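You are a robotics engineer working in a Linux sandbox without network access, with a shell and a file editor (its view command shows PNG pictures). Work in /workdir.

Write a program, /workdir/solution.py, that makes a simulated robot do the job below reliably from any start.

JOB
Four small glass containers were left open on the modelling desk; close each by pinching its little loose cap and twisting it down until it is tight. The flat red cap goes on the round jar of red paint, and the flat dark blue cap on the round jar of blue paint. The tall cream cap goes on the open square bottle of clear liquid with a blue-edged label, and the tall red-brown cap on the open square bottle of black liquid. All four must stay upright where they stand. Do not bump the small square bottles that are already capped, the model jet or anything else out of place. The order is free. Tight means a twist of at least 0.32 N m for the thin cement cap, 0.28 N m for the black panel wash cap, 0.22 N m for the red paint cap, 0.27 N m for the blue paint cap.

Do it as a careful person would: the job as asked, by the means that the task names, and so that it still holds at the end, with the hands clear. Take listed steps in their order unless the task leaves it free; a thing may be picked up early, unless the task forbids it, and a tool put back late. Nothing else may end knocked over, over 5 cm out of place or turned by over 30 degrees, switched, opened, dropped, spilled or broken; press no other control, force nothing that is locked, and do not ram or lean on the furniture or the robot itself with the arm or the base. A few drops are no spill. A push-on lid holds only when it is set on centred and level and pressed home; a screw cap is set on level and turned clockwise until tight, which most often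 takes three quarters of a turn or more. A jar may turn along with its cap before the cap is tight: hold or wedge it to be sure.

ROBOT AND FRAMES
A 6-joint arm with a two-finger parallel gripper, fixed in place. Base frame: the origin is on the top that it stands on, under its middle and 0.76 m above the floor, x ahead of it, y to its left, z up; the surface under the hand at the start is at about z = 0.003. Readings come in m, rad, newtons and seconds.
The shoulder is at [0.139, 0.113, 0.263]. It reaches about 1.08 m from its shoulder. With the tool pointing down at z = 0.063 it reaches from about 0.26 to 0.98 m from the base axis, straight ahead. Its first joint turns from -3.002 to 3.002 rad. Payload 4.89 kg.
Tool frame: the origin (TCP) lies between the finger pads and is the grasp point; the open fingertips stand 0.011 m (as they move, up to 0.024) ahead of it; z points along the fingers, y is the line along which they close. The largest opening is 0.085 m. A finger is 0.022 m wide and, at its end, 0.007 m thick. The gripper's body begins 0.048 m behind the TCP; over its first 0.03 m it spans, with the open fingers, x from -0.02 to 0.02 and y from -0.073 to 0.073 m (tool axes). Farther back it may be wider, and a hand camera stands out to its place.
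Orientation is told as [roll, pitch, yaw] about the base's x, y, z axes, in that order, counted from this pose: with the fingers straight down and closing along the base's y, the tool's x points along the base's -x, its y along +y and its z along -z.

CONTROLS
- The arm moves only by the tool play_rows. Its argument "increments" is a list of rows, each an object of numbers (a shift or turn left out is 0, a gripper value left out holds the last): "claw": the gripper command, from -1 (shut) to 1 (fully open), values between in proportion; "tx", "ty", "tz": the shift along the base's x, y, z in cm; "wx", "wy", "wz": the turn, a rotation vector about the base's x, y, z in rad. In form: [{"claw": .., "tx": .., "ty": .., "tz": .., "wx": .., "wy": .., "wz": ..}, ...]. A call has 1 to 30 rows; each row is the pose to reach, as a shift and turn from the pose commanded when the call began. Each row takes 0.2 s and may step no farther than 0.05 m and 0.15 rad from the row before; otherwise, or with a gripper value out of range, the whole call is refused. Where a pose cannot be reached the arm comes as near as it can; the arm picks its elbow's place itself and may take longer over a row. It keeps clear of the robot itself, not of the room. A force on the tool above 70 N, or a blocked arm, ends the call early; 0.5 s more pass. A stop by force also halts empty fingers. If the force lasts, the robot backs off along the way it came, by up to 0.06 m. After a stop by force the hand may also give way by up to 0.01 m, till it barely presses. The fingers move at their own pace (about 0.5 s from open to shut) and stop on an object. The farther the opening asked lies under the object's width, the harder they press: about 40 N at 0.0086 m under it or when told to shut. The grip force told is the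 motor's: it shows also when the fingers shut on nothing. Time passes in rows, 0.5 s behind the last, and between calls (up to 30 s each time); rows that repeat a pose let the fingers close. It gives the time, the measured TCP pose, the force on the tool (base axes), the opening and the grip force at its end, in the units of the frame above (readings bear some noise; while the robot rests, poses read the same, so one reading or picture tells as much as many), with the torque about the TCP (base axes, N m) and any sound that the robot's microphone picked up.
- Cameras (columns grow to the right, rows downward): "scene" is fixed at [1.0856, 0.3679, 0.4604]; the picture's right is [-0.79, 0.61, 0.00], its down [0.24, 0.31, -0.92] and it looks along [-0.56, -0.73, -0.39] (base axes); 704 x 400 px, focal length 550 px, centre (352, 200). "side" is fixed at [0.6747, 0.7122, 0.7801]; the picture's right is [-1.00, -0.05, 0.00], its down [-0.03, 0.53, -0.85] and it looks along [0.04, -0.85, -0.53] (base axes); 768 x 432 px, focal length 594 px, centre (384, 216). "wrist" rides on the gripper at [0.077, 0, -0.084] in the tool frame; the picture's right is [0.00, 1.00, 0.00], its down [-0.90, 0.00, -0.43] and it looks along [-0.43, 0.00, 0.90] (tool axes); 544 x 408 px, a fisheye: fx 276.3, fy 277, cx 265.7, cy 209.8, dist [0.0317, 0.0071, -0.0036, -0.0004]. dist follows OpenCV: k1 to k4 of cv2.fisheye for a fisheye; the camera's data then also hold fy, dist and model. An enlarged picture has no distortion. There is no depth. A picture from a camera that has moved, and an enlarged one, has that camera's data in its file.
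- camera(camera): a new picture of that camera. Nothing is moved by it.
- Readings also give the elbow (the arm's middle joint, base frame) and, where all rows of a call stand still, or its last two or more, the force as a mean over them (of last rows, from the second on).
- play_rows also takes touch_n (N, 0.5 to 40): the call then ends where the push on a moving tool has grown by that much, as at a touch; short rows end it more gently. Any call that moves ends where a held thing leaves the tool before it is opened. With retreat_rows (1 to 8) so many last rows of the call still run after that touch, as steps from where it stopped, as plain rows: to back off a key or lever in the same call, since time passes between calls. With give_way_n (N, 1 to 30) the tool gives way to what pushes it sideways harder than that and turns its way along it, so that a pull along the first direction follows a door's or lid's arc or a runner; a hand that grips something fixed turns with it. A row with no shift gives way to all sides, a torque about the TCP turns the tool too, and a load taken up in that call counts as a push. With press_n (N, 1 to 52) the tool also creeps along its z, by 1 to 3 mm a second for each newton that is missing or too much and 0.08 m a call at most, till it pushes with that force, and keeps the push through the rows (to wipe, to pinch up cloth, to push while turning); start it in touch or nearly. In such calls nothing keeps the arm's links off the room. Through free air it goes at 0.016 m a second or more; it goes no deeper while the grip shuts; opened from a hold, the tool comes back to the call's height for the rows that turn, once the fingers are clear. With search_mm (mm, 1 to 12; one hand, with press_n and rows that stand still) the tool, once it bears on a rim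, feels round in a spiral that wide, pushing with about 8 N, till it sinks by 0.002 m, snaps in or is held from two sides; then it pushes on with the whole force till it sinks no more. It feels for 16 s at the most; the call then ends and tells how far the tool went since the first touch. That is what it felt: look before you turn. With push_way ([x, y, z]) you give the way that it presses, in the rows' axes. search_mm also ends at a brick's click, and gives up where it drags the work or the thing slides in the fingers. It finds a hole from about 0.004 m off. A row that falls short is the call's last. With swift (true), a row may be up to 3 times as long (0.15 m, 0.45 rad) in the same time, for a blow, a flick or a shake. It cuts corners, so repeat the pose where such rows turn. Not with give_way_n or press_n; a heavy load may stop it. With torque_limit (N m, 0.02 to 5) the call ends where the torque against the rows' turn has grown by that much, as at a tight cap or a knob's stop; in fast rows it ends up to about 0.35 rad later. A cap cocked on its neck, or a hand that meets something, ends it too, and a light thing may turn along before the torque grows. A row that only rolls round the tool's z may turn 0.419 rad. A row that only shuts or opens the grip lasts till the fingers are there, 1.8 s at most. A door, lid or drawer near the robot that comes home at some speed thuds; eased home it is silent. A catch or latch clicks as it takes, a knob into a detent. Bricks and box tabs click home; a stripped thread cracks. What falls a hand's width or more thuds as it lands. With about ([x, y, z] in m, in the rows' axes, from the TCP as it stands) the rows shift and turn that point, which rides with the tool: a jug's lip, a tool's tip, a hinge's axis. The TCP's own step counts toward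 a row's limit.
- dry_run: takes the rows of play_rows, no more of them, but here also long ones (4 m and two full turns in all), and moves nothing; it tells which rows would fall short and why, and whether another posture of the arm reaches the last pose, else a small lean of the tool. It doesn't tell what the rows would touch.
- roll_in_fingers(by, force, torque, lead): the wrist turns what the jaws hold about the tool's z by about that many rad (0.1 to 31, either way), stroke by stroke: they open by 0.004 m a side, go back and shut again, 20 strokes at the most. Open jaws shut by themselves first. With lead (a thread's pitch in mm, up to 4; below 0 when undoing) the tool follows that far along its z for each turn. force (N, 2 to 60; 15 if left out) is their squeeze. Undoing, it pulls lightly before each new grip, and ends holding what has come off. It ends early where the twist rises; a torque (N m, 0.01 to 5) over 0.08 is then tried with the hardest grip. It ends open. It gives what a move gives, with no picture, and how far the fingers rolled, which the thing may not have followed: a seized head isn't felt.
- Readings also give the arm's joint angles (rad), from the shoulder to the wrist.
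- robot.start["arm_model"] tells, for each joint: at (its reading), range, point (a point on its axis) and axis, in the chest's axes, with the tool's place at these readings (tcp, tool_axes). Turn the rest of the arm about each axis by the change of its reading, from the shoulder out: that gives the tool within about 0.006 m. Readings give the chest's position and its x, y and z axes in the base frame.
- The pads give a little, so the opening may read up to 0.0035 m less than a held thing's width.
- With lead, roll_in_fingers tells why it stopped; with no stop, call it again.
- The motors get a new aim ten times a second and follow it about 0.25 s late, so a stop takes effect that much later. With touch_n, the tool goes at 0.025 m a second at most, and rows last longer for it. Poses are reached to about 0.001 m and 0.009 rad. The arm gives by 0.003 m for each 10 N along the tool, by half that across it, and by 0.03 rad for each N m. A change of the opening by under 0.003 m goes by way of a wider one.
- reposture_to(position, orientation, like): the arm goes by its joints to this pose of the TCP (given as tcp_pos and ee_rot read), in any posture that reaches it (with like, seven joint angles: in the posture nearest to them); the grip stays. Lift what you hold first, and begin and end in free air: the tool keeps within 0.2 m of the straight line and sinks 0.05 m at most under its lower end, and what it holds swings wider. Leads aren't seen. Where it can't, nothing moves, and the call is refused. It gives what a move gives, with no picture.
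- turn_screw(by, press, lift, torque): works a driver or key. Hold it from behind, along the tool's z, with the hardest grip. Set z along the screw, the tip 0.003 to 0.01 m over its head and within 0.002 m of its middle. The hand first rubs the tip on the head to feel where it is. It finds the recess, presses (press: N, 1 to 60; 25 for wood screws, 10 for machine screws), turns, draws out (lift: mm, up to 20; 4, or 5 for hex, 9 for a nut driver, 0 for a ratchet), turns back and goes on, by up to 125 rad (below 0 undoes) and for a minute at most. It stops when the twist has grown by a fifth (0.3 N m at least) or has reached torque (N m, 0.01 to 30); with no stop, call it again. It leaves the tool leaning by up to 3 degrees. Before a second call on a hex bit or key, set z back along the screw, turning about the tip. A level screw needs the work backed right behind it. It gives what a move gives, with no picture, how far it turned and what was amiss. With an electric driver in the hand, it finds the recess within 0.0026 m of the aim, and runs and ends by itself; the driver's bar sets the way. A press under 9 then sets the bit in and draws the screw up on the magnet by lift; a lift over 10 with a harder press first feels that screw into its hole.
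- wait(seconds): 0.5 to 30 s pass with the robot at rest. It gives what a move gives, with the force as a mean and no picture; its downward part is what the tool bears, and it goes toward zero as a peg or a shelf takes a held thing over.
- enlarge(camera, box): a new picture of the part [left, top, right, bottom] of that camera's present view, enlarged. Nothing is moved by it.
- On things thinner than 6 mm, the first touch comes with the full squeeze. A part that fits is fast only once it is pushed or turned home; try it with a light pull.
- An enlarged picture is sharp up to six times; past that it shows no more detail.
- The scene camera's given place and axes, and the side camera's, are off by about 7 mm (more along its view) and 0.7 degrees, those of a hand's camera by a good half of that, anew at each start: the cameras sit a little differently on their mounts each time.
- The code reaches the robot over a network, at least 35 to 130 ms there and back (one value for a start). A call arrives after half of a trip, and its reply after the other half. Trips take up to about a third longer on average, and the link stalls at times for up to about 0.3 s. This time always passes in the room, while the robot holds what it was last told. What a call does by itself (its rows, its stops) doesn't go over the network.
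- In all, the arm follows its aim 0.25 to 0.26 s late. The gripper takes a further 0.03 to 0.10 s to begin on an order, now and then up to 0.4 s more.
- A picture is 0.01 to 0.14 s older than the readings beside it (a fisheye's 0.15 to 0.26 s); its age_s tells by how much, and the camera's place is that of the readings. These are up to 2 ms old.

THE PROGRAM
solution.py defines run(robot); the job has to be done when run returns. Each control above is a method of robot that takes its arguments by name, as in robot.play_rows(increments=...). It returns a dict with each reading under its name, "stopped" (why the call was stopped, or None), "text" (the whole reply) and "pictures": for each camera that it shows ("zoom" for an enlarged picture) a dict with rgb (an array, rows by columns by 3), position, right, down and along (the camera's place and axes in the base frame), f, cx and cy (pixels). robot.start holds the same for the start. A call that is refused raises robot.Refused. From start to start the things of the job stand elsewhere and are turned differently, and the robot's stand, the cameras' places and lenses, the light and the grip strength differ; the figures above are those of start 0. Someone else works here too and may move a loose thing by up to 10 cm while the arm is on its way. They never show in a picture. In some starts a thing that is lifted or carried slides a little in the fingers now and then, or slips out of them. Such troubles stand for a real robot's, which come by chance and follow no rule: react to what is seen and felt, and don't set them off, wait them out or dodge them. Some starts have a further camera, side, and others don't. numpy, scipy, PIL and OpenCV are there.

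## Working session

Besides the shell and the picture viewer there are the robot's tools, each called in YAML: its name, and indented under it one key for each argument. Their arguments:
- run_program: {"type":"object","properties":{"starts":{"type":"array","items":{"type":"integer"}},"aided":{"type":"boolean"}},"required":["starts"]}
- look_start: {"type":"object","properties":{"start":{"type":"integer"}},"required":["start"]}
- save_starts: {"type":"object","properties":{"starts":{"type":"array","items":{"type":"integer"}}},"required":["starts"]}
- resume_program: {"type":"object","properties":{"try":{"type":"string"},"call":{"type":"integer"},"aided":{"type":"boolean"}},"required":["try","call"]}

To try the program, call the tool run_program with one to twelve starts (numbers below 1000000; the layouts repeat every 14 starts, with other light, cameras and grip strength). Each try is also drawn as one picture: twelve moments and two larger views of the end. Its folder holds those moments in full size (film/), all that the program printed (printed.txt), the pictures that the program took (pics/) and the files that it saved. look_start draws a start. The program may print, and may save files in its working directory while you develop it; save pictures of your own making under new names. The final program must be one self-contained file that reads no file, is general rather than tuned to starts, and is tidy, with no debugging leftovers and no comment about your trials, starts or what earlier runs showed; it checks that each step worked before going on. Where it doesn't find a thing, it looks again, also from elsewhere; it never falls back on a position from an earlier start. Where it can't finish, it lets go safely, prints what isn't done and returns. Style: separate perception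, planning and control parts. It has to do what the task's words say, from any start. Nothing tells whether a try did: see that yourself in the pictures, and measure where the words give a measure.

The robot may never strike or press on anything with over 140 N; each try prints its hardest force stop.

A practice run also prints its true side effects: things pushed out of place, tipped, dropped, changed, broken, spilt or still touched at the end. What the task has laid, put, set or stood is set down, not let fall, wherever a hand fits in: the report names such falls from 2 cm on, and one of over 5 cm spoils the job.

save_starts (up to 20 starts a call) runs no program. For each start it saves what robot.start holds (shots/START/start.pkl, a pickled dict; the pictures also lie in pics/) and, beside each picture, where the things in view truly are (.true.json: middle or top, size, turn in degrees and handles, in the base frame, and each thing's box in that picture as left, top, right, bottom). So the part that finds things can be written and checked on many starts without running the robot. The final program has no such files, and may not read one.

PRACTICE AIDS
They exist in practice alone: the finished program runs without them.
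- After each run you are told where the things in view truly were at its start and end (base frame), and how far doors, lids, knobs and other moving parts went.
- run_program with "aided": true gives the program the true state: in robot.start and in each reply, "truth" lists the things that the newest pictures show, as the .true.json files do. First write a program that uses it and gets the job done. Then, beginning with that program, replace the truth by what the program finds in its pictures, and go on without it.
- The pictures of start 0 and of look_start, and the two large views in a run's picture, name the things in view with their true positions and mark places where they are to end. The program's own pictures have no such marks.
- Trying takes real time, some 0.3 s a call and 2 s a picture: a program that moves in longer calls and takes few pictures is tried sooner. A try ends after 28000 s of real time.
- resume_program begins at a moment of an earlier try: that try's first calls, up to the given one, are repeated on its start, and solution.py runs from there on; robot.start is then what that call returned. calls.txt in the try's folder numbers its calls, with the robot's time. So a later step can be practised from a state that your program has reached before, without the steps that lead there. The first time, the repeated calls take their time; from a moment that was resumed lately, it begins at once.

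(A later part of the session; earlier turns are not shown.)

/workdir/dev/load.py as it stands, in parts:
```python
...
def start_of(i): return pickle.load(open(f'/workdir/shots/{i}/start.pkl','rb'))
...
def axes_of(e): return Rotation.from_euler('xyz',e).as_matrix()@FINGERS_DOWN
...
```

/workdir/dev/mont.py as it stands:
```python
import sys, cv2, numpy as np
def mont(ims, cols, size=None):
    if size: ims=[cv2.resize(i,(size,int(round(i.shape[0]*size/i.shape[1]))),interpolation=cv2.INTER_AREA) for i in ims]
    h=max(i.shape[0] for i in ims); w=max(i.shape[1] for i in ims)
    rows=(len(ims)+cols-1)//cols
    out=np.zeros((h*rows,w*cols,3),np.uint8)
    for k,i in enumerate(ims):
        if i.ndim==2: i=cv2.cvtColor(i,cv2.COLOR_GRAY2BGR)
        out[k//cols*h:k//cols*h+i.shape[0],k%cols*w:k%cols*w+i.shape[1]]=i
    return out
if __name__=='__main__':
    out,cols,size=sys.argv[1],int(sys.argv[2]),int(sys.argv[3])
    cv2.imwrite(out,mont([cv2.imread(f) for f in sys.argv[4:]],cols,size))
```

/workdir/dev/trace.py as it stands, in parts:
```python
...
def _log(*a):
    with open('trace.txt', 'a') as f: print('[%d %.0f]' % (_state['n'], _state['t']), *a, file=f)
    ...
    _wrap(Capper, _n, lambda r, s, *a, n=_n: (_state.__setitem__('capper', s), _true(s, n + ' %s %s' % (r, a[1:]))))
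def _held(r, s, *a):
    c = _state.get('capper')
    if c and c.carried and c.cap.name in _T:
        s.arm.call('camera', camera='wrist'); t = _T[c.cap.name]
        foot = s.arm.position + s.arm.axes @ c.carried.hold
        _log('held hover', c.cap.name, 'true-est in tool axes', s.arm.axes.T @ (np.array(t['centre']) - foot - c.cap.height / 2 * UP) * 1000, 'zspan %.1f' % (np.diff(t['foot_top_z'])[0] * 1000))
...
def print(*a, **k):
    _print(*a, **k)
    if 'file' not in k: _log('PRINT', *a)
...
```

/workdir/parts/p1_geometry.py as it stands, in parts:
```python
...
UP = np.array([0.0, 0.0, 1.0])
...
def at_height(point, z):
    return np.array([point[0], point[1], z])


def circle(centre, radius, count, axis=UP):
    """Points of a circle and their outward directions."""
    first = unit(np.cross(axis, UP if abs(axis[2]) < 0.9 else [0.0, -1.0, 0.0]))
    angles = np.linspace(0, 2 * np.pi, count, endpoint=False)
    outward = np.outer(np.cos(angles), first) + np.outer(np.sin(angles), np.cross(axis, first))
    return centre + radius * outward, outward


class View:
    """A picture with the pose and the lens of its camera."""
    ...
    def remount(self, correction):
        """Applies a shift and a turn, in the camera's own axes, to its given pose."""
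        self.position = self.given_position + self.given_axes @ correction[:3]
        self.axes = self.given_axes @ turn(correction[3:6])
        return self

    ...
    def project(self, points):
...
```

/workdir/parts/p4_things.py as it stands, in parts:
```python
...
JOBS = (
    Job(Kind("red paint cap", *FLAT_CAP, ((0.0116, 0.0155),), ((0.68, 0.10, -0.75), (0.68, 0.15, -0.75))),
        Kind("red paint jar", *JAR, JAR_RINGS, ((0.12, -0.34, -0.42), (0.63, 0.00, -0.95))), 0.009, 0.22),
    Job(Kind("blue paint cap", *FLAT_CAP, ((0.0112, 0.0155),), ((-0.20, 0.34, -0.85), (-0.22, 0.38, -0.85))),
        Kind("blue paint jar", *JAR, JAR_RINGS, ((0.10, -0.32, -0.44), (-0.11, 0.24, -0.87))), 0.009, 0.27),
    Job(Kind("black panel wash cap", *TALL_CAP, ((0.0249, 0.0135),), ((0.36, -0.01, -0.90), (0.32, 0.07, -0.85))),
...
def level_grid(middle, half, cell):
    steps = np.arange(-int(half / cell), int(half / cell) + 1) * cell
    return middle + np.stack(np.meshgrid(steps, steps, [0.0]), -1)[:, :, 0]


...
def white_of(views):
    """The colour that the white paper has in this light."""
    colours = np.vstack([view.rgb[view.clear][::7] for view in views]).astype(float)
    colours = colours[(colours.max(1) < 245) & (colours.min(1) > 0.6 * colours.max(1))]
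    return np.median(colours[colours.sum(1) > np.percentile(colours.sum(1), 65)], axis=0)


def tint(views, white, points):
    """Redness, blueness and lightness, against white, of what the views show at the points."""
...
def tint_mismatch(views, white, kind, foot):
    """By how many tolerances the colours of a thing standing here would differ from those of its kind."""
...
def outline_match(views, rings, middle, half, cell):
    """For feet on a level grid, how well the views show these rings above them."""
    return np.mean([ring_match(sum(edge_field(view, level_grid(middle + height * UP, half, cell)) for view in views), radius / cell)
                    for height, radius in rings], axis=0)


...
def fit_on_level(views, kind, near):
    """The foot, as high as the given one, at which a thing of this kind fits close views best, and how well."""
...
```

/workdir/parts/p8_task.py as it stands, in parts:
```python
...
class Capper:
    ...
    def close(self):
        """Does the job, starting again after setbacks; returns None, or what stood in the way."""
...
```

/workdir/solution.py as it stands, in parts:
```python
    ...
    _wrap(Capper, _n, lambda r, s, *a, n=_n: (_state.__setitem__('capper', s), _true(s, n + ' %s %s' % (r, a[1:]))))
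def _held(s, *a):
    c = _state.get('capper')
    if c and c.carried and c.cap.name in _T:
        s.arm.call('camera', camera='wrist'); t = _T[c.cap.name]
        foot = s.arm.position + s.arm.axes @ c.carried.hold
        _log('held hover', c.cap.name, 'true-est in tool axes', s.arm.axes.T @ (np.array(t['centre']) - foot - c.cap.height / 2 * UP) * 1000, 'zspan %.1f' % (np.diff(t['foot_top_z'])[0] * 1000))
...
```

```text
truly, at the end (base frame, m): black panel wash middle [0.723, -0.425, 0.028], turned -47.0 degrees; thin cement middle [0.826, -0.404, 0.028], turned 42.0 degrees; red paint jar middle [0.668, -0.357, 0.024], turned 99.0 degrees; blue paint jar middle [0.883, -0.356, 0.024], turned -91.0 degrees; grey panel wash middle [0.6, -0.43, 0.028], turned -150.0 degrees; thin cement cap middle [0.8, -0.417, 0.13], turned -65.0 degrees; lacquer thinner cap middle [0.85, -0.526, 0.103], turned -180.0 degrees; decal softener cap middle [0.78, -0.53, 0.053], turned -180.0 degrees; airbrush cleaner cap middle [0.902, -0.526, 0.103], turned -180.0 degrees; lacquer thinner middle [0.85, -0.526, 0.05], turned 180.0 degrees; mixing cup middle [0.895, -0.423, 0.028], turned 180.0 degrees; decal softener middle [0.78, -0.53, 0.025], turned 180.0 degrees; airbrush cleaner middle [0.902, -0.526, 0.05], turned 180.0 degrees; starboard wing middle [0.69, -0.298, 0.072], turned 18.0 degrees; levelling thinner cap middle [0.978, -0.432, 0.165], turned -138.0 degrees; airbrush stand middle [0.967, -0.35, 0.039], turned -180.0 degrees
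truly, parts that move: turntable plate turns from 0 (shut) to 360 (open) degrees: -0 at the start, -0 to -0 on the way, -0 at the end; desk lamp shade turns from 0 (shut) to 45 (open) degrees: 0 at the start, 0 to 0 on the way, 0 at the end; port tailplane turns from 0 (shut) to 16 (open) degrees: 0 at the start, 0 to 0 on the way, 0 at the end; starboard tailplane turns from 0 (shut) to 16 (open) degrees: 0 at the start, 0 to 0 on the way, 0 at the end; port wing spar turns from 48 (shut) to 0 (open) degrees: 0 at the start, 0 to 0 on the way, 0 at the end; airbrush trigger slides from 0 (shut) to 3 (open) mm: -0 at the start, -0 to -0 on the way, -0 at the end; speaker key slides from 0 (shut) to 2 (open) mm: -0 at the start, -0 to -0 on the way, -0 at the end
Traceback (most recent call last):
  File "solution.py", line 1641, in run
    try: _run(_Spy(robot))
         ~~~~^^^^^^^^^^^^^
  File "solution.py", line 1562, in run
    close_all(troubles)
    ~~~~~~~~~^^^^^^^^^^
  File "solution.py", line 1553, in close_all
    troubles[capper] = capper.close()
                       ~~~~~~~~~~~~^^
  File "solution.py", line 1534, in close
    self._set_on()
    ~~~~~~~~~~~~^^
  File "solution.py", line 1599, in g
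    r = f(*a, **k); after(r, *a); return r
  File "solution.py", line 1394, in _set_on
    hand.hover(stance, rim, self.container)
    ~~~~~~~~~~^^^^^^^^^^^^^^^^^^^^^^^^^^^^^
  File "solution.py", line 1599, in g
    r = f(*a, **k); after(r, *a); return r
                    ~~~~~^^^^^^^
  File "solution.py", line 1630, in _held
    s.arm.call('camera', camera='wrist'); t = _T[c.cap.name]
    ^^^^^
AttributeError: 'NoneType' object has no attribute 'arm'

start 51: the program crashed; ended at 348 s after 157 calls; force stops 0; side effects: thin cement/cap is still touched; picture: runs/027_start51/film.png
truly, at the start (base frame, m): black panel wash middle [0.622, -0.363, 0.028], turned 76.0 degrees; thin cement middle [0.817, -0.407, 0.028], turned -103.0 degrees; red paint jar middle [0.664, -0.475, 0.024], turned 88.0 degrees; blue paint jar middle [0.756, -0.41, 0.024], turned -146.0 degrees; grey panel wash middle [0.6, -0.43, 0.028], turned -150.0 degrees; port wing middle [0.567, -0.087, 0.072], turned -138.0 degrees; cockpit canopy middle [0.64, -0.045, 0.012], turned 172.0 degrees; desk lamp shade middle [0.395, -0.19, 0.283], turned to 0.0 degrees (shut 0.0, open 45.0); port wheel middle [0.613, -0.144, 0.035], turned -150.0 degrees; missile pylon middle [0.72, -0.105, 0.031], turned -136.0 degrees; port tailplane middle [0.519, -0.177, 0.061], turned to 0.0 degrees (shut 0.0, open 16.0); model jet middle [0.686, -0.16, 0.075], turned -150.0 degrees; red paint cap middle [0.8, -0.04, 0.012], turned 180.0 degrees; work mat middle [0.679, -0.148, 0.004], turned 180.0 degrees; turntable plate middle [0.697, -0.162, 0.02], turned to -0.0 degrees (shut 0.0, open 360.0); masking marker middle [0.343, -0.073, 0.009], turned -180.0 degrees
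truly, at the end (base frame, m): black panel wash middle [0.622, -0.363, 0.028], turned 76.0 degrees; thin cement middle [0.817, -0.407, 0.028], turned -103.0 degrees; red paint jar middle [0.758, -0.466, 0.024], turned 85.0 degrees; blue paint jar middle [0.756, -0.41, 0.024], turned -146.0 degrees; grey panel wash middle [0.6, -0.43, 0.028], turned -150.0 degrees; thin cement cap middle [0.792, -0.417, 0.128], turned -59.0 degrees; lacquer thinner cap middle [0.85, -0.527, 0.103], turned 180.0 degrees; decal softener cap middle [0.78, -0.53, 0.053], turned 180.0 degrees; airbrush cleaner cap middle [0.902, -0.527, 0.103], turned 180.0 degrees; lacquer thinner middle [0.85, -0.527, 0.05], turned 180.0 degrees; mixing cup middle [0.895, -0.423, 0.028], turned 180.0 degrees; decal softener middle [0.78, -0.53, 0.025], turned 180.0 degrees; starboard wing middle [0.69, -0.299, 0.072], turned 18.0 degrees; airbrush cleaner middle [0.902, -0.527, 0.05], turned 180.0 degrees; levelling thinner cap middle [0.978, -0.432, 0.165], turned -138.0 degrees; quick cement cap middle [0.65, -0.53, 0.053], turned 180.0 degrees
truly, parts that move: desk lamp shade turns from 0 (shut) to 45 (open) degrees: 0 at the start, 0 to 0 on the way, 0 at the end; port tailplane turns from 0 (shut) to 16 (open) degrees: 0 at the start, 0 to 0 on the way, 0 at the end; turntable plate turns from 0 (shut) to 360 (open) degrees: -0 at the start, -0 to -0 on the way, -0 at the end; starboard tailplane turns from 0 (shut) to 16 (open) degrees: 0 at the start, 0 to 0 on the way, 0 at the end; port wing spar turns from 48 (shut) to 0 (open) degrees: 0 at the start, 0 to 0 on the way, 0 at the end; airbrush trigger slides from 0 (shut) to 3 (open) mm: -0 at the start, -0 to -0 on the way, -0 at the end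; speaker key slides from 0 (shut) to 2 (open) mm: -0 at the start, -0 to -0 on the way, -0 at the end; starboard wing spar turns from 48 (shut) to 0 (open) degrees: 0 at the start, 0 to 0 on the way, 0 at the end
Traceback (most recent call last):
  File "solution.py", line 1641, in run
    try: _run(_Spy(robot))
         ~~~~^^^^^^^^^^^^^
  File "solution.py", line 1562, in run
    close_all(troubles)
    ~~~~~~~~~^^^^^^^^^^
  File "solution.py", line 1553, in close_all
    troubles[capper] = capper.close()
                       ~~~~~~~~~~~~^^
  File "solution.py", line 1534, in close
    self._set_on()
    ~~~~~~~~~~~~^^
  File "solution.py", line 1599, in g
    r = f(*a, **k); after(r, *a); return r
  File "solution.py", line 1394, in _set_on
    hand.hover(stance, rim, self.container)
    ~~~~~~~~~~^^^^^^^^^^^^^^^^^^^^^^^^^^^^^
  File "solution.py", line 1599, in g
    r = f(*a, **k); after(r, *a); return r
                    ~~~~~^^^^^^^
  File "solution.py", line 1630, in _held
    s.arm.call('camera', camera='wrist'); t = _T[c.cap.name]
    ^^^^^
AttributeError: 'NoneType' object has no attribute 'arm'
```

```bash
cd /workdir && python - <<'E'
s=open('dev/trace.py').read()
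s=s.replace("def _held(s, *a):","def _held(r, s, *a):")
s=s.replace("        r = f(*a, **k); after(r, *a); return r","""        r = f(*a, **k)
        try: after(r, *a)
        except Exception as e: _log('HOOK ERROR', name, repr(e))
        return r""")
open('dev/trace.py','w').write(s)
E
cut -c1-170 runs/027_start44/trace.txt | head -40; echo; cut -c1-170 runs/027_start51/trace.txt | head -30
```

```text
[1 4]     set_opening p [ 492.  -268.4  321.1] roll -47 F [-1.1 -0.5 -0.2] w 0.0196 
[6 15] lamp [ 396.  -193.  6292.2] mat [ 685. -145.    0.] 2
[65 84] survey 28 lamp [ 393.  -194.  6277.2] wall [  -2.7 1000.     0.   582. ] mount [ 3.   2.1  2.2 -4.8 -7.  -2.5] level 0.005651883972315641 136253
[71 124] fit red paint cap 3 [799.4 -40.4   5.3] match 0.79 err [-0.6 -0.4  0.3]
[77 151] fit red paint jar 3 [ 781.6 -384.5    3. ] match 0.71 err [-0.4 -0.5 -0. ]
[83 165] fit blue paint cap 3 [ 849.6 -220.     6.3] match 0.72 err [-0.4 -0.   1.3]
[89 177] fit blue paint jar 3 [ 889.4 -330.2    3.1] match 0.77 err [-0.6 -0.2  0.1]
[95 191] fit black panel wash cap 3 [ 869.4 -120.3    5.3] match 0.73 err [-0.6 -0.3  0.3]
[101 207] fit black panel wash 3 [ 525.7 -539.8   11.7] match 0.28 err [-209.3  -89.8    8.7]
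[107 235] fit black panel wash 3 [1093.6 -206.7   -2.4] match 0.17 err [358.6 243.3  -5.4]
[120 318] fit black panel wash 3 [ 688.2 -568.7    9.1] match 0.12 err [ -46.8 -118.7    6.1]
[127 330] fit black panel wash 3 [ 554.9 -566.8    7.8] match 0.12 err [-180.1 -116.8    4.8]
[199 434] fit black panel wash 3 [ 839.1 -580.8   -0.7] match 0.09 err [ 104.1 -130.8   -3.7]
[205 463] fit black panel wash 3 [ 691.9 -568.4   -0.5] match 0.08 err [ -43.1 -118.4   -3.5]
[211 511] fit thin cement cap 3 [ 710.9 -519.6    0.7] match 0.80 err [-0.1  0.4  0.7]
[217 524] fit thin cement 3 [ 830.1 -459.4    4.4] match 0.64 err [-0.9 -0.4  1.4]
[218 532]     set_opening p [ 788.2 -460.5  144.5] roll 137 F [ 0.3  0.4 -0.4] w 0.0355 
[223 538] glance thin cement cap [0.3 0.3 0. ] match 0.64 err [-0.1  0.4  0.7]
[228 546] down yaw 270 pitch -24 bank 0 sweep 0 hold [ 1.5  0.  34. ] cost 1.38
[229 548]     set_opening p [ 710.5 -507.3   31.8] roll 45 F [-0.5 -0.3  0.3] w 0.027 
[231 550] TRUE _pick None () thin cement cap cap z [66. 92.] [-180.0] container [ 831. -459.   28.] [71.0]
[237 556] glance thin cement [0.1 1.  0. ] match 0.49 err [-0.9 -0.4  1.4]
[241 560] cpu 1014 rss 537

[1 4]     set_opening p [579.4 118.7 310.8] roll -2 F [-0.3  0.7 -0.2] w 0.0199 
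[6 15] lamp [ 401. -189.  -15.] mat [ 680. -155.    0.] 2
[65 86] survey 28 lamp [ 394. -192.   -9.] wall [ 17.7 999.8   0.  564. ] mount [-0.8 -0.2  6.1  1.8 -1.4 -0.8] level 0.0054838873983292236 115044
[71 127] fit red paint cap 3 [800.7 -40.1   5.4] match 0.80 err [ 0.7 -0.1  0.4]
[77 164] fit red paint jar 3 [ 664.7 -475.     3.7] match 0.75 err [0.7 0.  0.7]
[83 179] fit blue paint cap 3 [ 850.7 -220.3    5.2] match 0.73 err [ 0.7 -0.3  0.2]
[89 192] fit blue paint jar 3 [ 756.6 -410.     3.6] match 0.77 err [ 0.6 -0.   0.6]
[95 206] fit black panel wash cap 3 [ 870.9 -120.     5.4] match 0.73 err [ 0.9 -0.   0.4]
[101 222] fit black panel wash 3 [ 528.7 -538.8   12.8] match 0.30 err [ -93.3 -175.8    9.8]
[107 240] fit black panel wash 3 [1095.1 -206.2   -1.5] match 0.16 err [473.1 156.8  -4.5]
[113 252] fit black panel wash 3 [ 623.  -363.1    2.9] match 0.69 err [ 1.  -0.1 -0.1]
[119 265] fit thin cement cap 3 [ 712.1 -519.4    1. ] match 0.79 err [1.1 0.6 1. ]
[125 279] fit thin cement 3 [ 817.7 -407.1    2.2] match 0.68 err [ 0.7 -0.1 -0.8]
[126 297]     set_opening p [ 823.5 -367.2  143.9] roll -114 F [-0.1  0.  -0.9] w 0.0352 
[133 308] glance thin cement cap [0.5 0.7 0. ] match 0.65 err [1.1 0.6 1. ]
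[136 314] TRUE MOVE red paint jar [0.664, -0.475, 0.024] [0.758, -0.466, 0.024]
[140 318] down yaw 265 pitch -24 bank 0 sweep 0 hold [ 6.9  0.  39.5] cost 1.47
[141 319]     set_opening p [ 713.8 -509.7   40.6] roll 51 F [0.6 0.5 0.7] w 0.027 
[143 322] TRUE _pick None () thin cement cap cap z [66. 92.] [-179.0] container [ 817. -407.   28.] [-103.0]
[149 329] glance thin cement [2.  0.9 0. ] match 0.56 err [ 0.7 -0.1 -0.8]
[155 341] fit thin cement 3 [ 817.7 -406.8    2.5] match 0.63 err [ 0.7  0.2 -0.5]
[157 348] cpu 117 rss 435
```

```bash
cd /workdir && ls runs/027_start51 && ls runs/027_start51/pics | wc -l && ls runs/027_start51/pics | tail -12 && sed -n '125,143p' runs/027_start51/calls.txt | cut -c1-200; ls runs/027_start44/pics | head -20; grep -h "fit black panel wash 3" runs/027*/trace.txt runs/02[23]*/trace.txt | cut -c1-100 | awk '{print}' | wc -l; for d in runs/027*; do echo -n "$d: "; grep -c " fit " $d/trace.txt | tr '\n' ' '; grep -h -E "cpu|TRUE MOVE" $d/trace.txt | cut -c1-100 | tr '\n' ' '; echo; done
```

```text
calls.txt
cloud.npy
film
film.png
pics
printed.txt
solution.py
trace.txt
136
149_zoom.json
149_zoom.png
158_zoom.json
158_zoom.png
175_zoom.json
175_zoom.png
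178_zoom.json
178_zoom.png
180_zoom.json
180_zoom.png
182_zoom.json
182_zoom.png
125 279.2 s enlarge
126 297.3 s play_rows
127 302.1 s play_rows
128 303.7 s play_rows
129 304.7 s play_rows
130 305.7 s play_rows
131 306.7 s play_rows
132 307.7 s play_rows
133 307.8 s enlarge
134 308.9 s play_rows
135 309.9 s play_rows
136 313.7 s play_rows
137 314.8 s play_rows
138 315.8 s play_rows
139 316.7 s play_rows
140 317.7 s play_rows
141 318.9 s play_rows
142 320.0 s play_rows
143 321.5 s play_rows
000_scene.json
000_scene.png
000_side.json
000_side.png
000_wrist.json
000_wrist.png
005_wrist.json
005_wrist.png
008_wrist.json
008_wrist.png
011_wrist.json
011_wrist.png
013_wrist.json
013_wrist.png
015_wrist.json
015_wrist.png
017_wrist.json
017_wrist.png
020_wrist.json
020_wrist.png
26
runs/027_start43: 8 [132 336] cpu 152 rss 503 
runs/027_start44: 13 [241 560] cpu 1014 rss 537 
runs/027_start46: 8 [130 293] cpu 113 rss 500 
runs/027_start47: 8 [136 311] cpu 123 rss 428 
runs/027_start48: 8 [135 303] cpu 120 rss 450 
runs/027_start49: 8 [130 285] cpu 105 rss 456 
runs/027_start51: 11 [136 314] TRUE MOVE red paint jar [0.664, -0.475, 0.024] [0.758, -0.466, 0.024] [157 348] cpu 117 rss 435 
runs/027_start53: 8 [137 302] cpu 127 rss 466 
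runs/027_start54: 8 [132 296] cpu 111 rss 505 
runs/027_start55: 8 [140 289] cpu 109 rss 510 
```

```bash
cd /workdir
cat > dev/survey.py <<'E'
import sys; sys.path.insert(0,'/workdir/dev')
from load import *
import re
_s=start_of(0); _v=View(_s['pictures']['wrist']); _R=axes_of(_s['ee_rot']); LENS=_R.T@(_v.position-_s['tcp_pos']); LENS_AXES=_R.T@_v.axes
def pic(f):
    d=json.load(open(f[:-4]+'.json')); d['rgb']=cv2.imread(f)[...,::-1]; return d
def view(f,mount,opening=0.02):
    d=pic(f); v=View(d); R=v.axes@LENS_AXES.T
    return View(d,(v.position-R@LENS,R,opening)).remount(mount)
def survey(run):
    T=open(run+'/trace.txt').read(); m=re.search(r'survey (\d+) .*wall \[([^\]]*)\] mount \[([^\]]*)\] level (\S+)',T)
    mount=np.array(m[3].split(),float)/1000; wall=np.array(m[2].split(),float)/1000
    mat=np.array(re.search(r'mat \[([^\]]*)\] (\d)',T)[1].split(),float)/1000; mat[2]=float(m[4]); nl=int(re.search(r'mat \[([^\]]*)\] (\d)',T)[2])
    fs=sorted(glob.glob(run+'/pics/*_wrist.png')); z=sorted(glob.glob(run+'/pics/*_zoom.png'))[0]
    fs=[f for f in fs if os.path.basename(f)<os.path.basename(z)][-int(m[1]):]
    true={}
    for a in re.finditer(r'fit (.*) \d \[([^\]]*)\] match (\S+) err \[([^\]]*)\]',T):
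        true.setdefault(a[1],(np.array(a[2].split(),float)-np.array(a[4].split(),float))/1000)
    return [view(f,mount) for f in fs],mat-0.1*wall[:3],true,mount
KINDS=[k for j in JOBS for k in (j.cap,j.container)]
E
cat > dev/t26.py <<'E'
import sys; sys.path.insert(0,'/workdir/dev')
from survey import *
np.set_printoptions(precision=2,suppress=True,linewidth=200)
out={}
for run in sorted(glob.glob('runs/027*')+glob.glob('runs/023*')):
    V,mid,true,_=survey(run); w=white_of(V); row=[]
    for k in KINDS:
        if k.name not in true: continue
        t=at_height(true[k.name],mid[2])
        m=outline_match(V,k.rings[:1],t,0.04,0.0013); c=len(m)//2; mm=m[c-3:c+4,c-3:c+4].max()
        h,r=k.rings[0]; rounds=[circle(t+h*UP,s*r,24)[0] for s in (0.25,0.5,0.87)]
        seen=np.array([tint(V,w,np.vstack(rounds[:2])),tint(V,w,rounds[2])])
        out.setdefault(k.name,[]).append((mm,tint_mismatch(V,w,k,t),*seen.ravel()))
        if k.name=='black panel wash': print(run,t[:2],'match %.2f mis %.2f'%(mm,tint_mismatch(V,w,k,t)),seen.ravel(),w)
for n,v in out.items():
    v=np.array(v); print('%-22s'%n,'min',v.min(0),'\n'+' '*22,'max',v.max(0))
E
python dev/t26.py 2>&1 | head -c 6000
```

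```text
runs/023_start0 [ 0.83 -0.46] match 0.57 mis 0.74 [ 0.   -0.03 -1.25  0.01 -0.05 -1.  ] [207. 204. 203.]
runs/023_start10 [ 0.79 -0.35] match 0.64 mis 1.17 [ 0.01 -0.01 -0.92  0.01 -0.03 -0.85] [210. 187. 170.]
runs/023_start13 [0.8  0.26] match 0.56 mis 1.10 [ 0.    0.   -0.97  0.   -0.   -0.87] [202. 208. 207.]
runs/023_start3 [ 0.79 -0.35] match 0.65 mis 0.85 [ 0.01 -0.02 -1.16  0.01 -0.03 -1.05] [210. 209. 210.]
runs/023_start4 [ 0.68 -0.35] match 0.55 mis 0.86 [ 0.01 -0.   -1.15  0.   -0.01 -0.9 ] [209. 212. 207.]
runs/023_start5 [ 0.52 -0.4 ] match 0.58 mis 0.93 [ 0.02 -0.02 -1.1   0.01 -0.03 -0.89] [214. 207. 198.]
runs/023_start6 [ 0.72 -0.42] match 0.61 mis 1.10 [ 0.04 -0.05 -1.17  0.03 -0.05 -0.97] [212. 203. 195.]
runs/023_start8 [ 0.77 -0.47] match 0.56 mis 0.89 [ 0.01 -0.03 -1.13  0.01 -0.05 -1.01] [208. 200. 198.]
runs/023_start9 [ 0.62 -0.36] match 0.53 mis 1.07 [ 0.02 -0.02 -1.    0.01 -0.03 -0.84] [209. 203. 195.]
runs/027_start43 [ 0.77 -0.45] match 0.61 mis 1.04 [ 0.02 -0.05 -1.02  0.02 -0.06 -0.89] [211. 204. 188.]
runs/027_start44 [ 0.73 -0.45] match 0.58 mis 1.75 [ 0.05 -0.09 -1.27  0.05 -0.09 -1.16] [216. 205. 195.]
runs/027_start46 [ 0.68 -0.35] match 0.59 mis 0.86 [ 0.    0.   -1.16 -0.01 -0.   -1.05] [204. 208. 217.]
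runs/027_start47 [ 0.52 -0.4 ] match 0.59 mis 0.87 [ 0.   -0.01 -1.15 -0.   -0.01 -0.9 ] [207. 210. 204.]
runs/027_start48 [ 0.72 -0.42] match 0.56 mis 0.97 [ 0.01 -0.05 -1.18  0.01 -0.04 -0.98] [211. 203. 195.]
runs/027_start49 [ 0.73 -0.38] match 0.55 mis 0.90 [ 0.   -0.02 -1.13 -0.   -0.02 -0.96] [209. 212. 214.]
runs/027_start51 [ 0.62 -0.36] match 0.54 mis 1.27 [ 0.02 -0.06 -1.22  0.01 -0.07 -0.96] [211. 208. 199.]
runs/027_start53 [ 0.79 -0.36] match 0.64 mis 1.00 [ 0.01 -0.02 -1.05  0.   -0.03 -0.99] [209. 213. 208.]
runs/027_start54 [ 0.77 -0.38] match 0.59 mis 0.89 [-0.01  0.   -1.13 -0.01 -0.01 -1.03] [214. 212. 213.]
runs/027_start55 [0.8  0.26] match 0.57 mis 1.01 [ 0.   -0.01 -1.05 -0.   -0.01 -0.93] [207. 208. 206.]
red paint cap          min [ 0.69  0.19  0.44  0.06 -0.85  0.46  0.16 -0.83] 
                       max [ 0.81  1.03  0.81  0.12 -0.25  0.77  0.24 -0.31]
red paint jar          min [ 0.52  0.36  0.1  -0.36 -0.54  0.3  -0.13 -0.87] 
                       max [ 0.73  1.06  0.14 -0.26 -0.19  0.53 -0.01 -0.54]
blue paint cap         min [ 0.71  0.15 -0.25  0.34 -1.02 -0.3   0.36 -1.01] 
                       max [ 0.73  0.38 -0.2   0.4  -0.72 -0.22  0.43 -0.69]
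blue paint jar         min [ 0.64  0.3   0.07 -0.34 -0.48 -0.08  0.06 -0.89] 
                       max [ 0.75  0.85  0.1  -0.28 -0.23 -0.    0.17 -0.48]
black panel wash cap   min [ 0.67  0.2   0.3  -0.06 -0.94  0.24  0.05 -0.88] 
                       max [ 0.71  0.86  0.41  0.02 -0.56  0.34  0.15 -0.56]
black panel wash       min [ 0.53  0.74 -0.01 -0.09 -1.27 -0.01 -0.09 -1.16] 
                       max [ 0.65  1.75  0.05  0.   -0.92  0.05 -0.   -0.84]
thin cement cap        min [ 0.69  0.15  0.03 -0.21 -0.1   0.01 -0.19 -0.22] 
                       max [ 0.75  0.67  0.08 -0.13  0.15  0.06 -0.12  0.12]
thin cement            min [ 0.36  0.08 -0.05 -0.06 -0.47 -0.07 -0.07 -0.54] 
                       max [ 0.54  0.62 -0.01 -0.02 -0.11 -0.04 -0.01 -0.19]
```

```bash
cd /workdir && cat > dev/t27.py <<'E'
import sys; sys.path.insert(0,'/workdir/dev')
from survey import *
def tints(V,w,k,t):
    h,r=k.rings[0]; rounds=[circle(t+h*UP,s*r,24)[0] for s in (0.25,0.5,0.87)]
    return np.array([tint(V,w,np.vstack(rounds[:2])),tint(V,w,rounds[2])])
part=int(sys.argv[1]); res=[]; close=[]
for run in sorted(glob.glob('runs/027*')+glob.glob('runs/023*'))[part::2]:
    V,mid,true,mount=survey(run); w=white_of(V)
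    for k in KINDS:
        if k.name not in true: continue
        match=outline_match(V,k.rings[:1],mid,0.42,0.0013); peaks=(match==ndimage.maximum_filter(match,13))&(match>0.08)
        st=np.argsort(-match[peaks])[:30]; spots=level_grid(mid,0.42,0.0013)[peaks][st]
        res.append((run,k.name,spots,match[peaks][st],np.array([tints(V,w,k,s) for s in spots]),np.linalg.norm((spots-true[k.name])[:,:2],axis=1)<0.005))
    Z=[view(f,mount) for f in sorted(glob.glob(run+'/pics/*_zoom.png'))[:45]]
    for k in KINDS:
        t=true.get(k.name)
        if t is None: continue
        for i in range(len(Z)-2):
            if all(np.linalg.norm(v.project(t+k.rings[0][0]*UP)-v.size/2)<40 and abs(np.linalg.norm(v.position-t)-0.23)<0.07 for v in Z[i:i+3]):
                close.append((run,k.name,{q.name:(tints(Z[i:i+3],w,q,t),fit_on_level(Z[i:i+3],q,t)[1]) for q in KINDS})); break
pickle.dump((res,close),open(f'tmp/cand{part}.pkl','wb'))
E
export OMP_NUM_THREADS=1 OPENBLAS_NUM_THREADS=1; (python dev/t27.py 0 & python dev/t27.py 1; wait) 2>&1 | tail -5 | head -c 1500; ls -la tmp/cand*
```

```text
-rw-r--r-- 1 agent agent 244660 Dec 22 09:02 tmp/cand0.pkl
-rw-r--r-- 1 agent agent 209295 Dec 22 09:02 tmp/cand1.pkl
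```

```bash
cd /workdir && cat > dev/t28.py <<'E'
import sys; sys.path.insert(0,'/workdir/dev')
from survey import *
np.set_printoptions(precision=2,suppress=True,linewidth=200)
res,close=[sum(x,[]) for x in zip(*[pickle.load(open(f'tmp/cand{p}.pkl','rb')) for p in (0,1)])]
K={k.name:k for k in KINDS}
print('close-view tints (true)')
for n in K:
    v=np.array([np.r_[c[2][n][0].ravel(),c[2][n][1]] for c in close if c[1]==n]); print('%-21s'%n,len(v),v.min(0),v.max(0))
print('close: other job things with ring match > .3')
for n in K:
    for o in K:
        v=[c[2][n][1] for c in close if c[1]==o and o!=n]
        if v and max(v)>0.3: print('  as',n,'<-',o,'%.2f'%max(v),end=';')
print('\nwide: strongest false ring matches')
for n in K:
    print(n, sorted([round(float(r[3][~r[5]].max()),2) for r in res if r[1]==n])[-3:], 'rank of true by ring', max(int(np.argmax(r[5])) for r in res if r[1]==n),end=' | ')
E
python dev/t28.py | head -c 5000
```

```text
close-view tints (true)
red paint cap         11 [ 0.66  0.06 -0.93  0.7   0.07 -0.97  0.79] [ 0.86  0.11 -0.56  0.89  0.13 -0.6   0.82]
red paint jar         13 [ 0.11 -0.39 -0.69  0.67 -0.01 -1.45  0.7 ] [ 0.16 -0.32 -0.19  0.91  0.09 -0.83  0.79]
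blue paint cap        11 [-0.21  0.31 -1.06 -0.24  0.32 -1.    0.71] [-0.16  0.36 -0.78 -0.2   0.38 -0.75  0.75]
blue paint jar        13 [ 0.09 -0.39 -0.72 -0.23  0.29 -1.22  0.73] [ 0.12 -0.32 -0.36 -0.14  0.39 -0.85  0.77]
black panel wash cap  11 [ 0.33 -0.05 -1.24  0.35 -0.05 -1.32  0.7 ] [ 0.38  0.01 -0.97  0.41 -0.   -0.97  0.77]
black panel wash      10 [-0.03 -0.04 -2.54 -0.   -0.07 -1.45  0.65] [ 0.05  0.05 -2.02  0.02 -0.   -1.14  0.72]
thin cement cap       14 [ 0.06 -0.2  -0.26  0.06 -0.21 -0.26  0.75] [ 0.09 -0.16  0.07  0.08 -0.17  0.05  0.84]
thin cement           14 [-0.04 -0.16 -0.73 -0.11 -0.07 -0.81  0.39] [ 0.06 -0.02  0.02 -0.05 -0.02 -0.4   0.67]
close: other job things with ring match > .3
  as red paint cap <- red paint jar 0.58;  as red paint cap <- blue paint cap 0.75;  as red paint cap <- blue paint jar 0.59;  as red paint cap <- black panel wash cap 0.52;  as red paint cap <- black panel wash 0.41;  as red paint cap <- thin cement cap 0.45;  as red paint cap <- thin cement 0.45;  as red paint jar <- red paint cap 0.46;  as red paint jar <- blue paint cap 0.39;  as red paint jar <- blue paint jar 0.77;  as red paint jar <- black panel wash cap 0.45;  as red paint jar <- black panel wash 0.38;  as red paint jar <- thin cement cap 0.42;  as red paint jar <- thin cement 0.39;  as blue paint cap <- red paint cap 0.82;  as blue paint cap <- red paint jar 0.58;  as blue paint cap <- blue paint jar 0.59;  as blue paint cap <- black panel wash cap 0.52;  as blue paint cap <- black panel wash 0.41;  as blue paint cap <- thin cement cap 0.45;  as blue paint cap <- thin cement 0.45;  as blue paint jar <- red paint cap 0.46;  as blue paint jar <- red paint jar 0.79;  as blue paint jar <- blue paint cap 0.39;  as blue paint jar <- black panel wash cap 0.45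;  as blue paint jar <- black panel wash 0.38;  as blue paint jar <- thin cement cap 0.42;  as blue paint jar <- thin cement 0.39;  as black panel wash cap <- red paint cap 0.68;  as black panel wash cap <- red paint jar 0.60;  as black panel wash cap <- blue paint cap 0.52;  as black panel wash cap <- blue paint jar 0.56;  as black panel wash cap <- black panel wash 0.46;  as black panel wash cap <- thin cement cap 0.81;  as black panel wash cap <- thin cement 0.42;  as black panel wash <- red paint jar 0.49;  as black panel wash <- blue paint jar 0.47;  as black panel wash <- black panel wash cap 0.30;  as black panel wash <- thin cement cap 0.31;  as black panel wash <- thin cement 0.54;  as thin cement cap <- red paint cap 0.67;  as thin cement cap <- red paint jar 0.60;  as thin cement cap <- blue paint cap 0.51;  as thin cement cap <- blue paint jar 0.57;  as thin cement cap <- black panel wash cap 0.76;  as thin cement cap <- black panel wash 0.47;  as thin cement cap <- thin cement 0.44;  as thin cement <- red paint cap 0.36;  as thin cement <- red paint jar 0.60;  as thin cement <- blue paint cap 0.37;  as thin cement <- blue paint jar 0.60;  as thin cement <- black panel wash cap 0.39;  as thin cement <- black panel wash 0.75;  as thin cement <- thin cement cap 0.43;
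wide: strongest false ring matches
red paint cap [0.72, 0.72, 0.73] rank of true by ring 1 | red paint jar [0.74, 0.75, 0.75] rank of true by ring 3 | blue paint cap [0.77, 0.77, 0.8] rank of true by ring 1 | blue paint jar [0.71, 0.72, 0.73] rank of true by ring 1 | black panel wash cap [0.78, 0.78, 0.78] rank of true by ring 3 | black panel wash [0.67, 0.68, 0.69] rank of true by ring 2 | thin cement cap [0.75, 0.75, 0.75] rank of true by ring 2 | thin cement [0.69, 0.69, 0.7] rank of true by ring 9 | 
```

```bash
cd /workdir && cat > dev/t29.py <<'E'
import sys; sys.path.insert(0,'/workdir/dev')
from survey import *
np.set_printoptions(precision=2,suppress=True,linewidth=200)
res,close=[sum(x,[]) for x in zip(*[pickle.load(open(f'tmp/cand{p}.pkl','rb')) for p in (0,1)])]
K={k.name:k for k in KINDS}
print([(c[0][-6:],round(float(c[2]['thin cement'][1]),2)) for c in close if c[1]=='thin cement' and c[2]['thin cement'][1]<0.55])
def mis(seen,k,dark):
    t=np.array(k.tints); tol=np.array([(0.05,0.05,0.30),(0.12,0.12,0.35)])+[0.4,0.4,0.25]*abs(t)+dark*abs(t[:,2:])*[1,1,0]
    return (abs(seen-t)/tol).reshape(seen.shape[:-2]+(6,)).max(-1)
for dark,power in ((0,1),(0.04,1),(0.04,2),(0.04,3)):
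    print('== dark',dark,'power',power)
    for n,k in K.items():
        R=[]
        for r in res:
            if r[1]!=n: continue
            w=r[3]**power*np.exp(-0.5*mis(r[4],k,dark)**2); w=np.nan_to_num(w); R.append((w[r[5]].max(),w[r[5]].max()/max(w[~r[5]].max(),1e-3),(w>w[r[5]].max()).sum()))
        R=np.array(R)
        tm=max(mis(c[2][n][0],k,dark) for c in close if c[1]==n and c[2][n][1]>0.5); fm=min((mis(c[2][n][0],k,dark),c[1]) for c in close if c[1]!=n and c[2][n][1]>0.35)
        print('  %-21s least worth %.3f ratio %.1f worst rank %d | close: true mis %.2f, least false %.2f %s'%(n,R[:,0].min(),R[:,1].min(),R[:,2].max(),tm,*fm))
E
python dev/t29.py | head -c 5000
```

```text
[('tart10', 0.39)]
== dark 0 power 1
  red paint cap         least worth 0.440 ratio 2.6 worst rank 0 | close: true mis 0.56, least false 1.11 black panel wash cap
  red paint jar         least worth 0.374 ratio 2.2 worst rank 0 | close: true mis 0.86, least false 1.42 thin cement cap
  blue paint cap        least worth 0.659 ratio 2.0 worst rank 0 | close: true mis 0.40, least false 1.96 thin cement
  blue paint jar        least worth 0.457 ratio 3.5 worst rank 0 | close: true mis 0.72, least false 1.33 thin cement cap
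  black panel wash cap  least worth 0.426 ratio 2.7 worst rank 0 | close: true mis 0.83, least false 1.91 red paint cap
  black panel wash      least worth 0.132 ratio 0.5 worst rank 2 | close: true mis 1.04, least false 1.43 thin cement
  thin cement cap       least worth 0.571 ratio 1.5 worst rank 0 | close: true mis 0.62, least false 1.23 thin cement
  thin cement           least worth 0.334 ratio 1.4 worst rank 0 | close: true mis 0.97, least false 2.33 thin cement cap
== dark 0.04 power 1
  red paint cap         least worth 0.440 ratio 2.7 worst rank 0 | close: true mis 0.51, least false 0.94 black panel wash cap
  red paint jar         least worth 0.397 ratio 1.9 worst rank 0 | close: true mis 0.86, least false 1.29 thin cement cap
  blue paint cap        least worth 0.669 ratio 1.9 worst rank 0 | close: true mis 0.40, least false 1.65 thin cement
  blue paint jar        least worth 0.498 ratio 2.9 worst rank 0 | close: true mis 0.68, least false 1.33 thin cement
  black panel wash cap  least worth 0.572 ratio 2.6 worst rank 0 | close: true mis 0.83, least false 1.34 red paint cap
  black panel wash      least worth 0.280 ratio 1.1 worst rank 0 | close: true mis 0.98, least false 1.43 thin cement
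  thin cement cap       least worth 0.571 ratio 1.5 worst rank 0 | close: true mis 0.62, least false 1.23 thin cement
  thin cement           least worth 0.334 ratio 1.3 worst rank 0 | close: true mis 0.97, least false 2.15 thin cement cap
== dark 0.04 power 2
  red paint cap         least worth 0.323 ratio 4.4 worst rank 0 | close: true mis 0.51, least false 0.94 black panel wash cap
  red paint jar         least worth 0.208 ratio 1.6 worst rank 0 | close: true mis 0.86, least false 1.29 thin cement cap
  blue paint cap        least worth 0.475 ratio 3.7 worst rank 0 | close: true mis 0.40, least false 1.65 thin cement
  blue paint jar        least worth 0.318 ratio 3.3 worst rank 0 | close: true mis 0.68, least false 1.33 thin cement
  black panel wash cap  least worth 0.391 ratio 3.3 worst rank 0 | close: true mis 0.83, least false 1.34 red paint cap
  black panel wash      least worth 0.147 ratio 1.8 worst rank 0 | close: true mis 0.98, least false 1.43 thin cement
  thin cement cap       least worth 0.402 ratio 1.4 worst rank 0 | close: true mis 0.62, least false 1.23 thin cement
  thin cement           least worth 0.127 ratio 1.3 worst rank 0 | close: true mis 0.97, least false 2.15 thin cement cap
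== dark 0.04 power 3
  red paint cap         least worth 0.238 ratio 6.7 worst rank 0 | close: true mis 0.51, least false 0.94 black panel wash cap
  red paint jar         least worth 0.109 ratio 1.2 worst rank 0 | close: true mis 0.86, least false 1.29 thin cement cap
  blue paint cap        least worth 0.337 ratio 6.9 worst rank 0 | close: true mis 0.40, least false 1.65 thin cement
  blue paint jar        least worth 0.203 ratio 3.7 worst rank 0 | close: true mis 0.68, least false 1.33 thin cement
  black panel wash cap  least worth 0.266 ratio 2.9 worst rank 0 | close: true mis 0.83, least false 1.34 red paint cap
  black panel wash      least worth 0.077 ratio 2.4 worst rank 0 | close: true mis 0.98, least false 1.43 thin cement
  thin cement cap       least worth 0.278 ratio 1.4 worst rank 0 | close: true mis 0.62, least false 1.23 thin cement
  thin cement           least worth 0.046 ratio 0.8 worst rank 1 | close: true mis 0.97, least false 2.15 thin cement cap
```

```bash
cd /workdir && cat >> dev/t29.py <<'E'
print('######')
for n,k in K.items():
    R=[]
    for c in close:
        if c[1]!=n or c[2][n][1]<0.5: continue
        w={o:np.nan_to_num(c[2][o][1]**2*np.exp(-0.5*mis(c[2][o][0],K[o],0.04)**2)) for o in K}
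        o=max((o for o in K if o!=n),key=w.get); R.append((w[n]/w[o],w[n],o))
    print(n,'least ratio %.1f (%s)'%(min(R)[0],min(R)[2]),'least worth %.2f'%min(r[1] for r in R))
E
python dev/t29.py | sed -n '/######/,$p'
```

```text
######
red paint cap least ratio 3.1 (black panel wash cap) least worth 0.55
red paint jar least ratio 3.9 (thin cement cap) least worth 0.39
blue paint cap least ratio 16.0 (red paint cap) least worth 0.46
blue paint jar least ratio 4.3 (thin cement cap) least worth 0.42
black panel wash cap least ratio 2.8 (red paint cap) least worth 0.38
black panel wash least ratio 15.6 (blue paint cap) least worth 0.32
thin cement cap least ratio 4.4 (black panel wash cap) least worth 0.49
thin cement least ratio 3.2 (black panel wash) least worth 0.27
```

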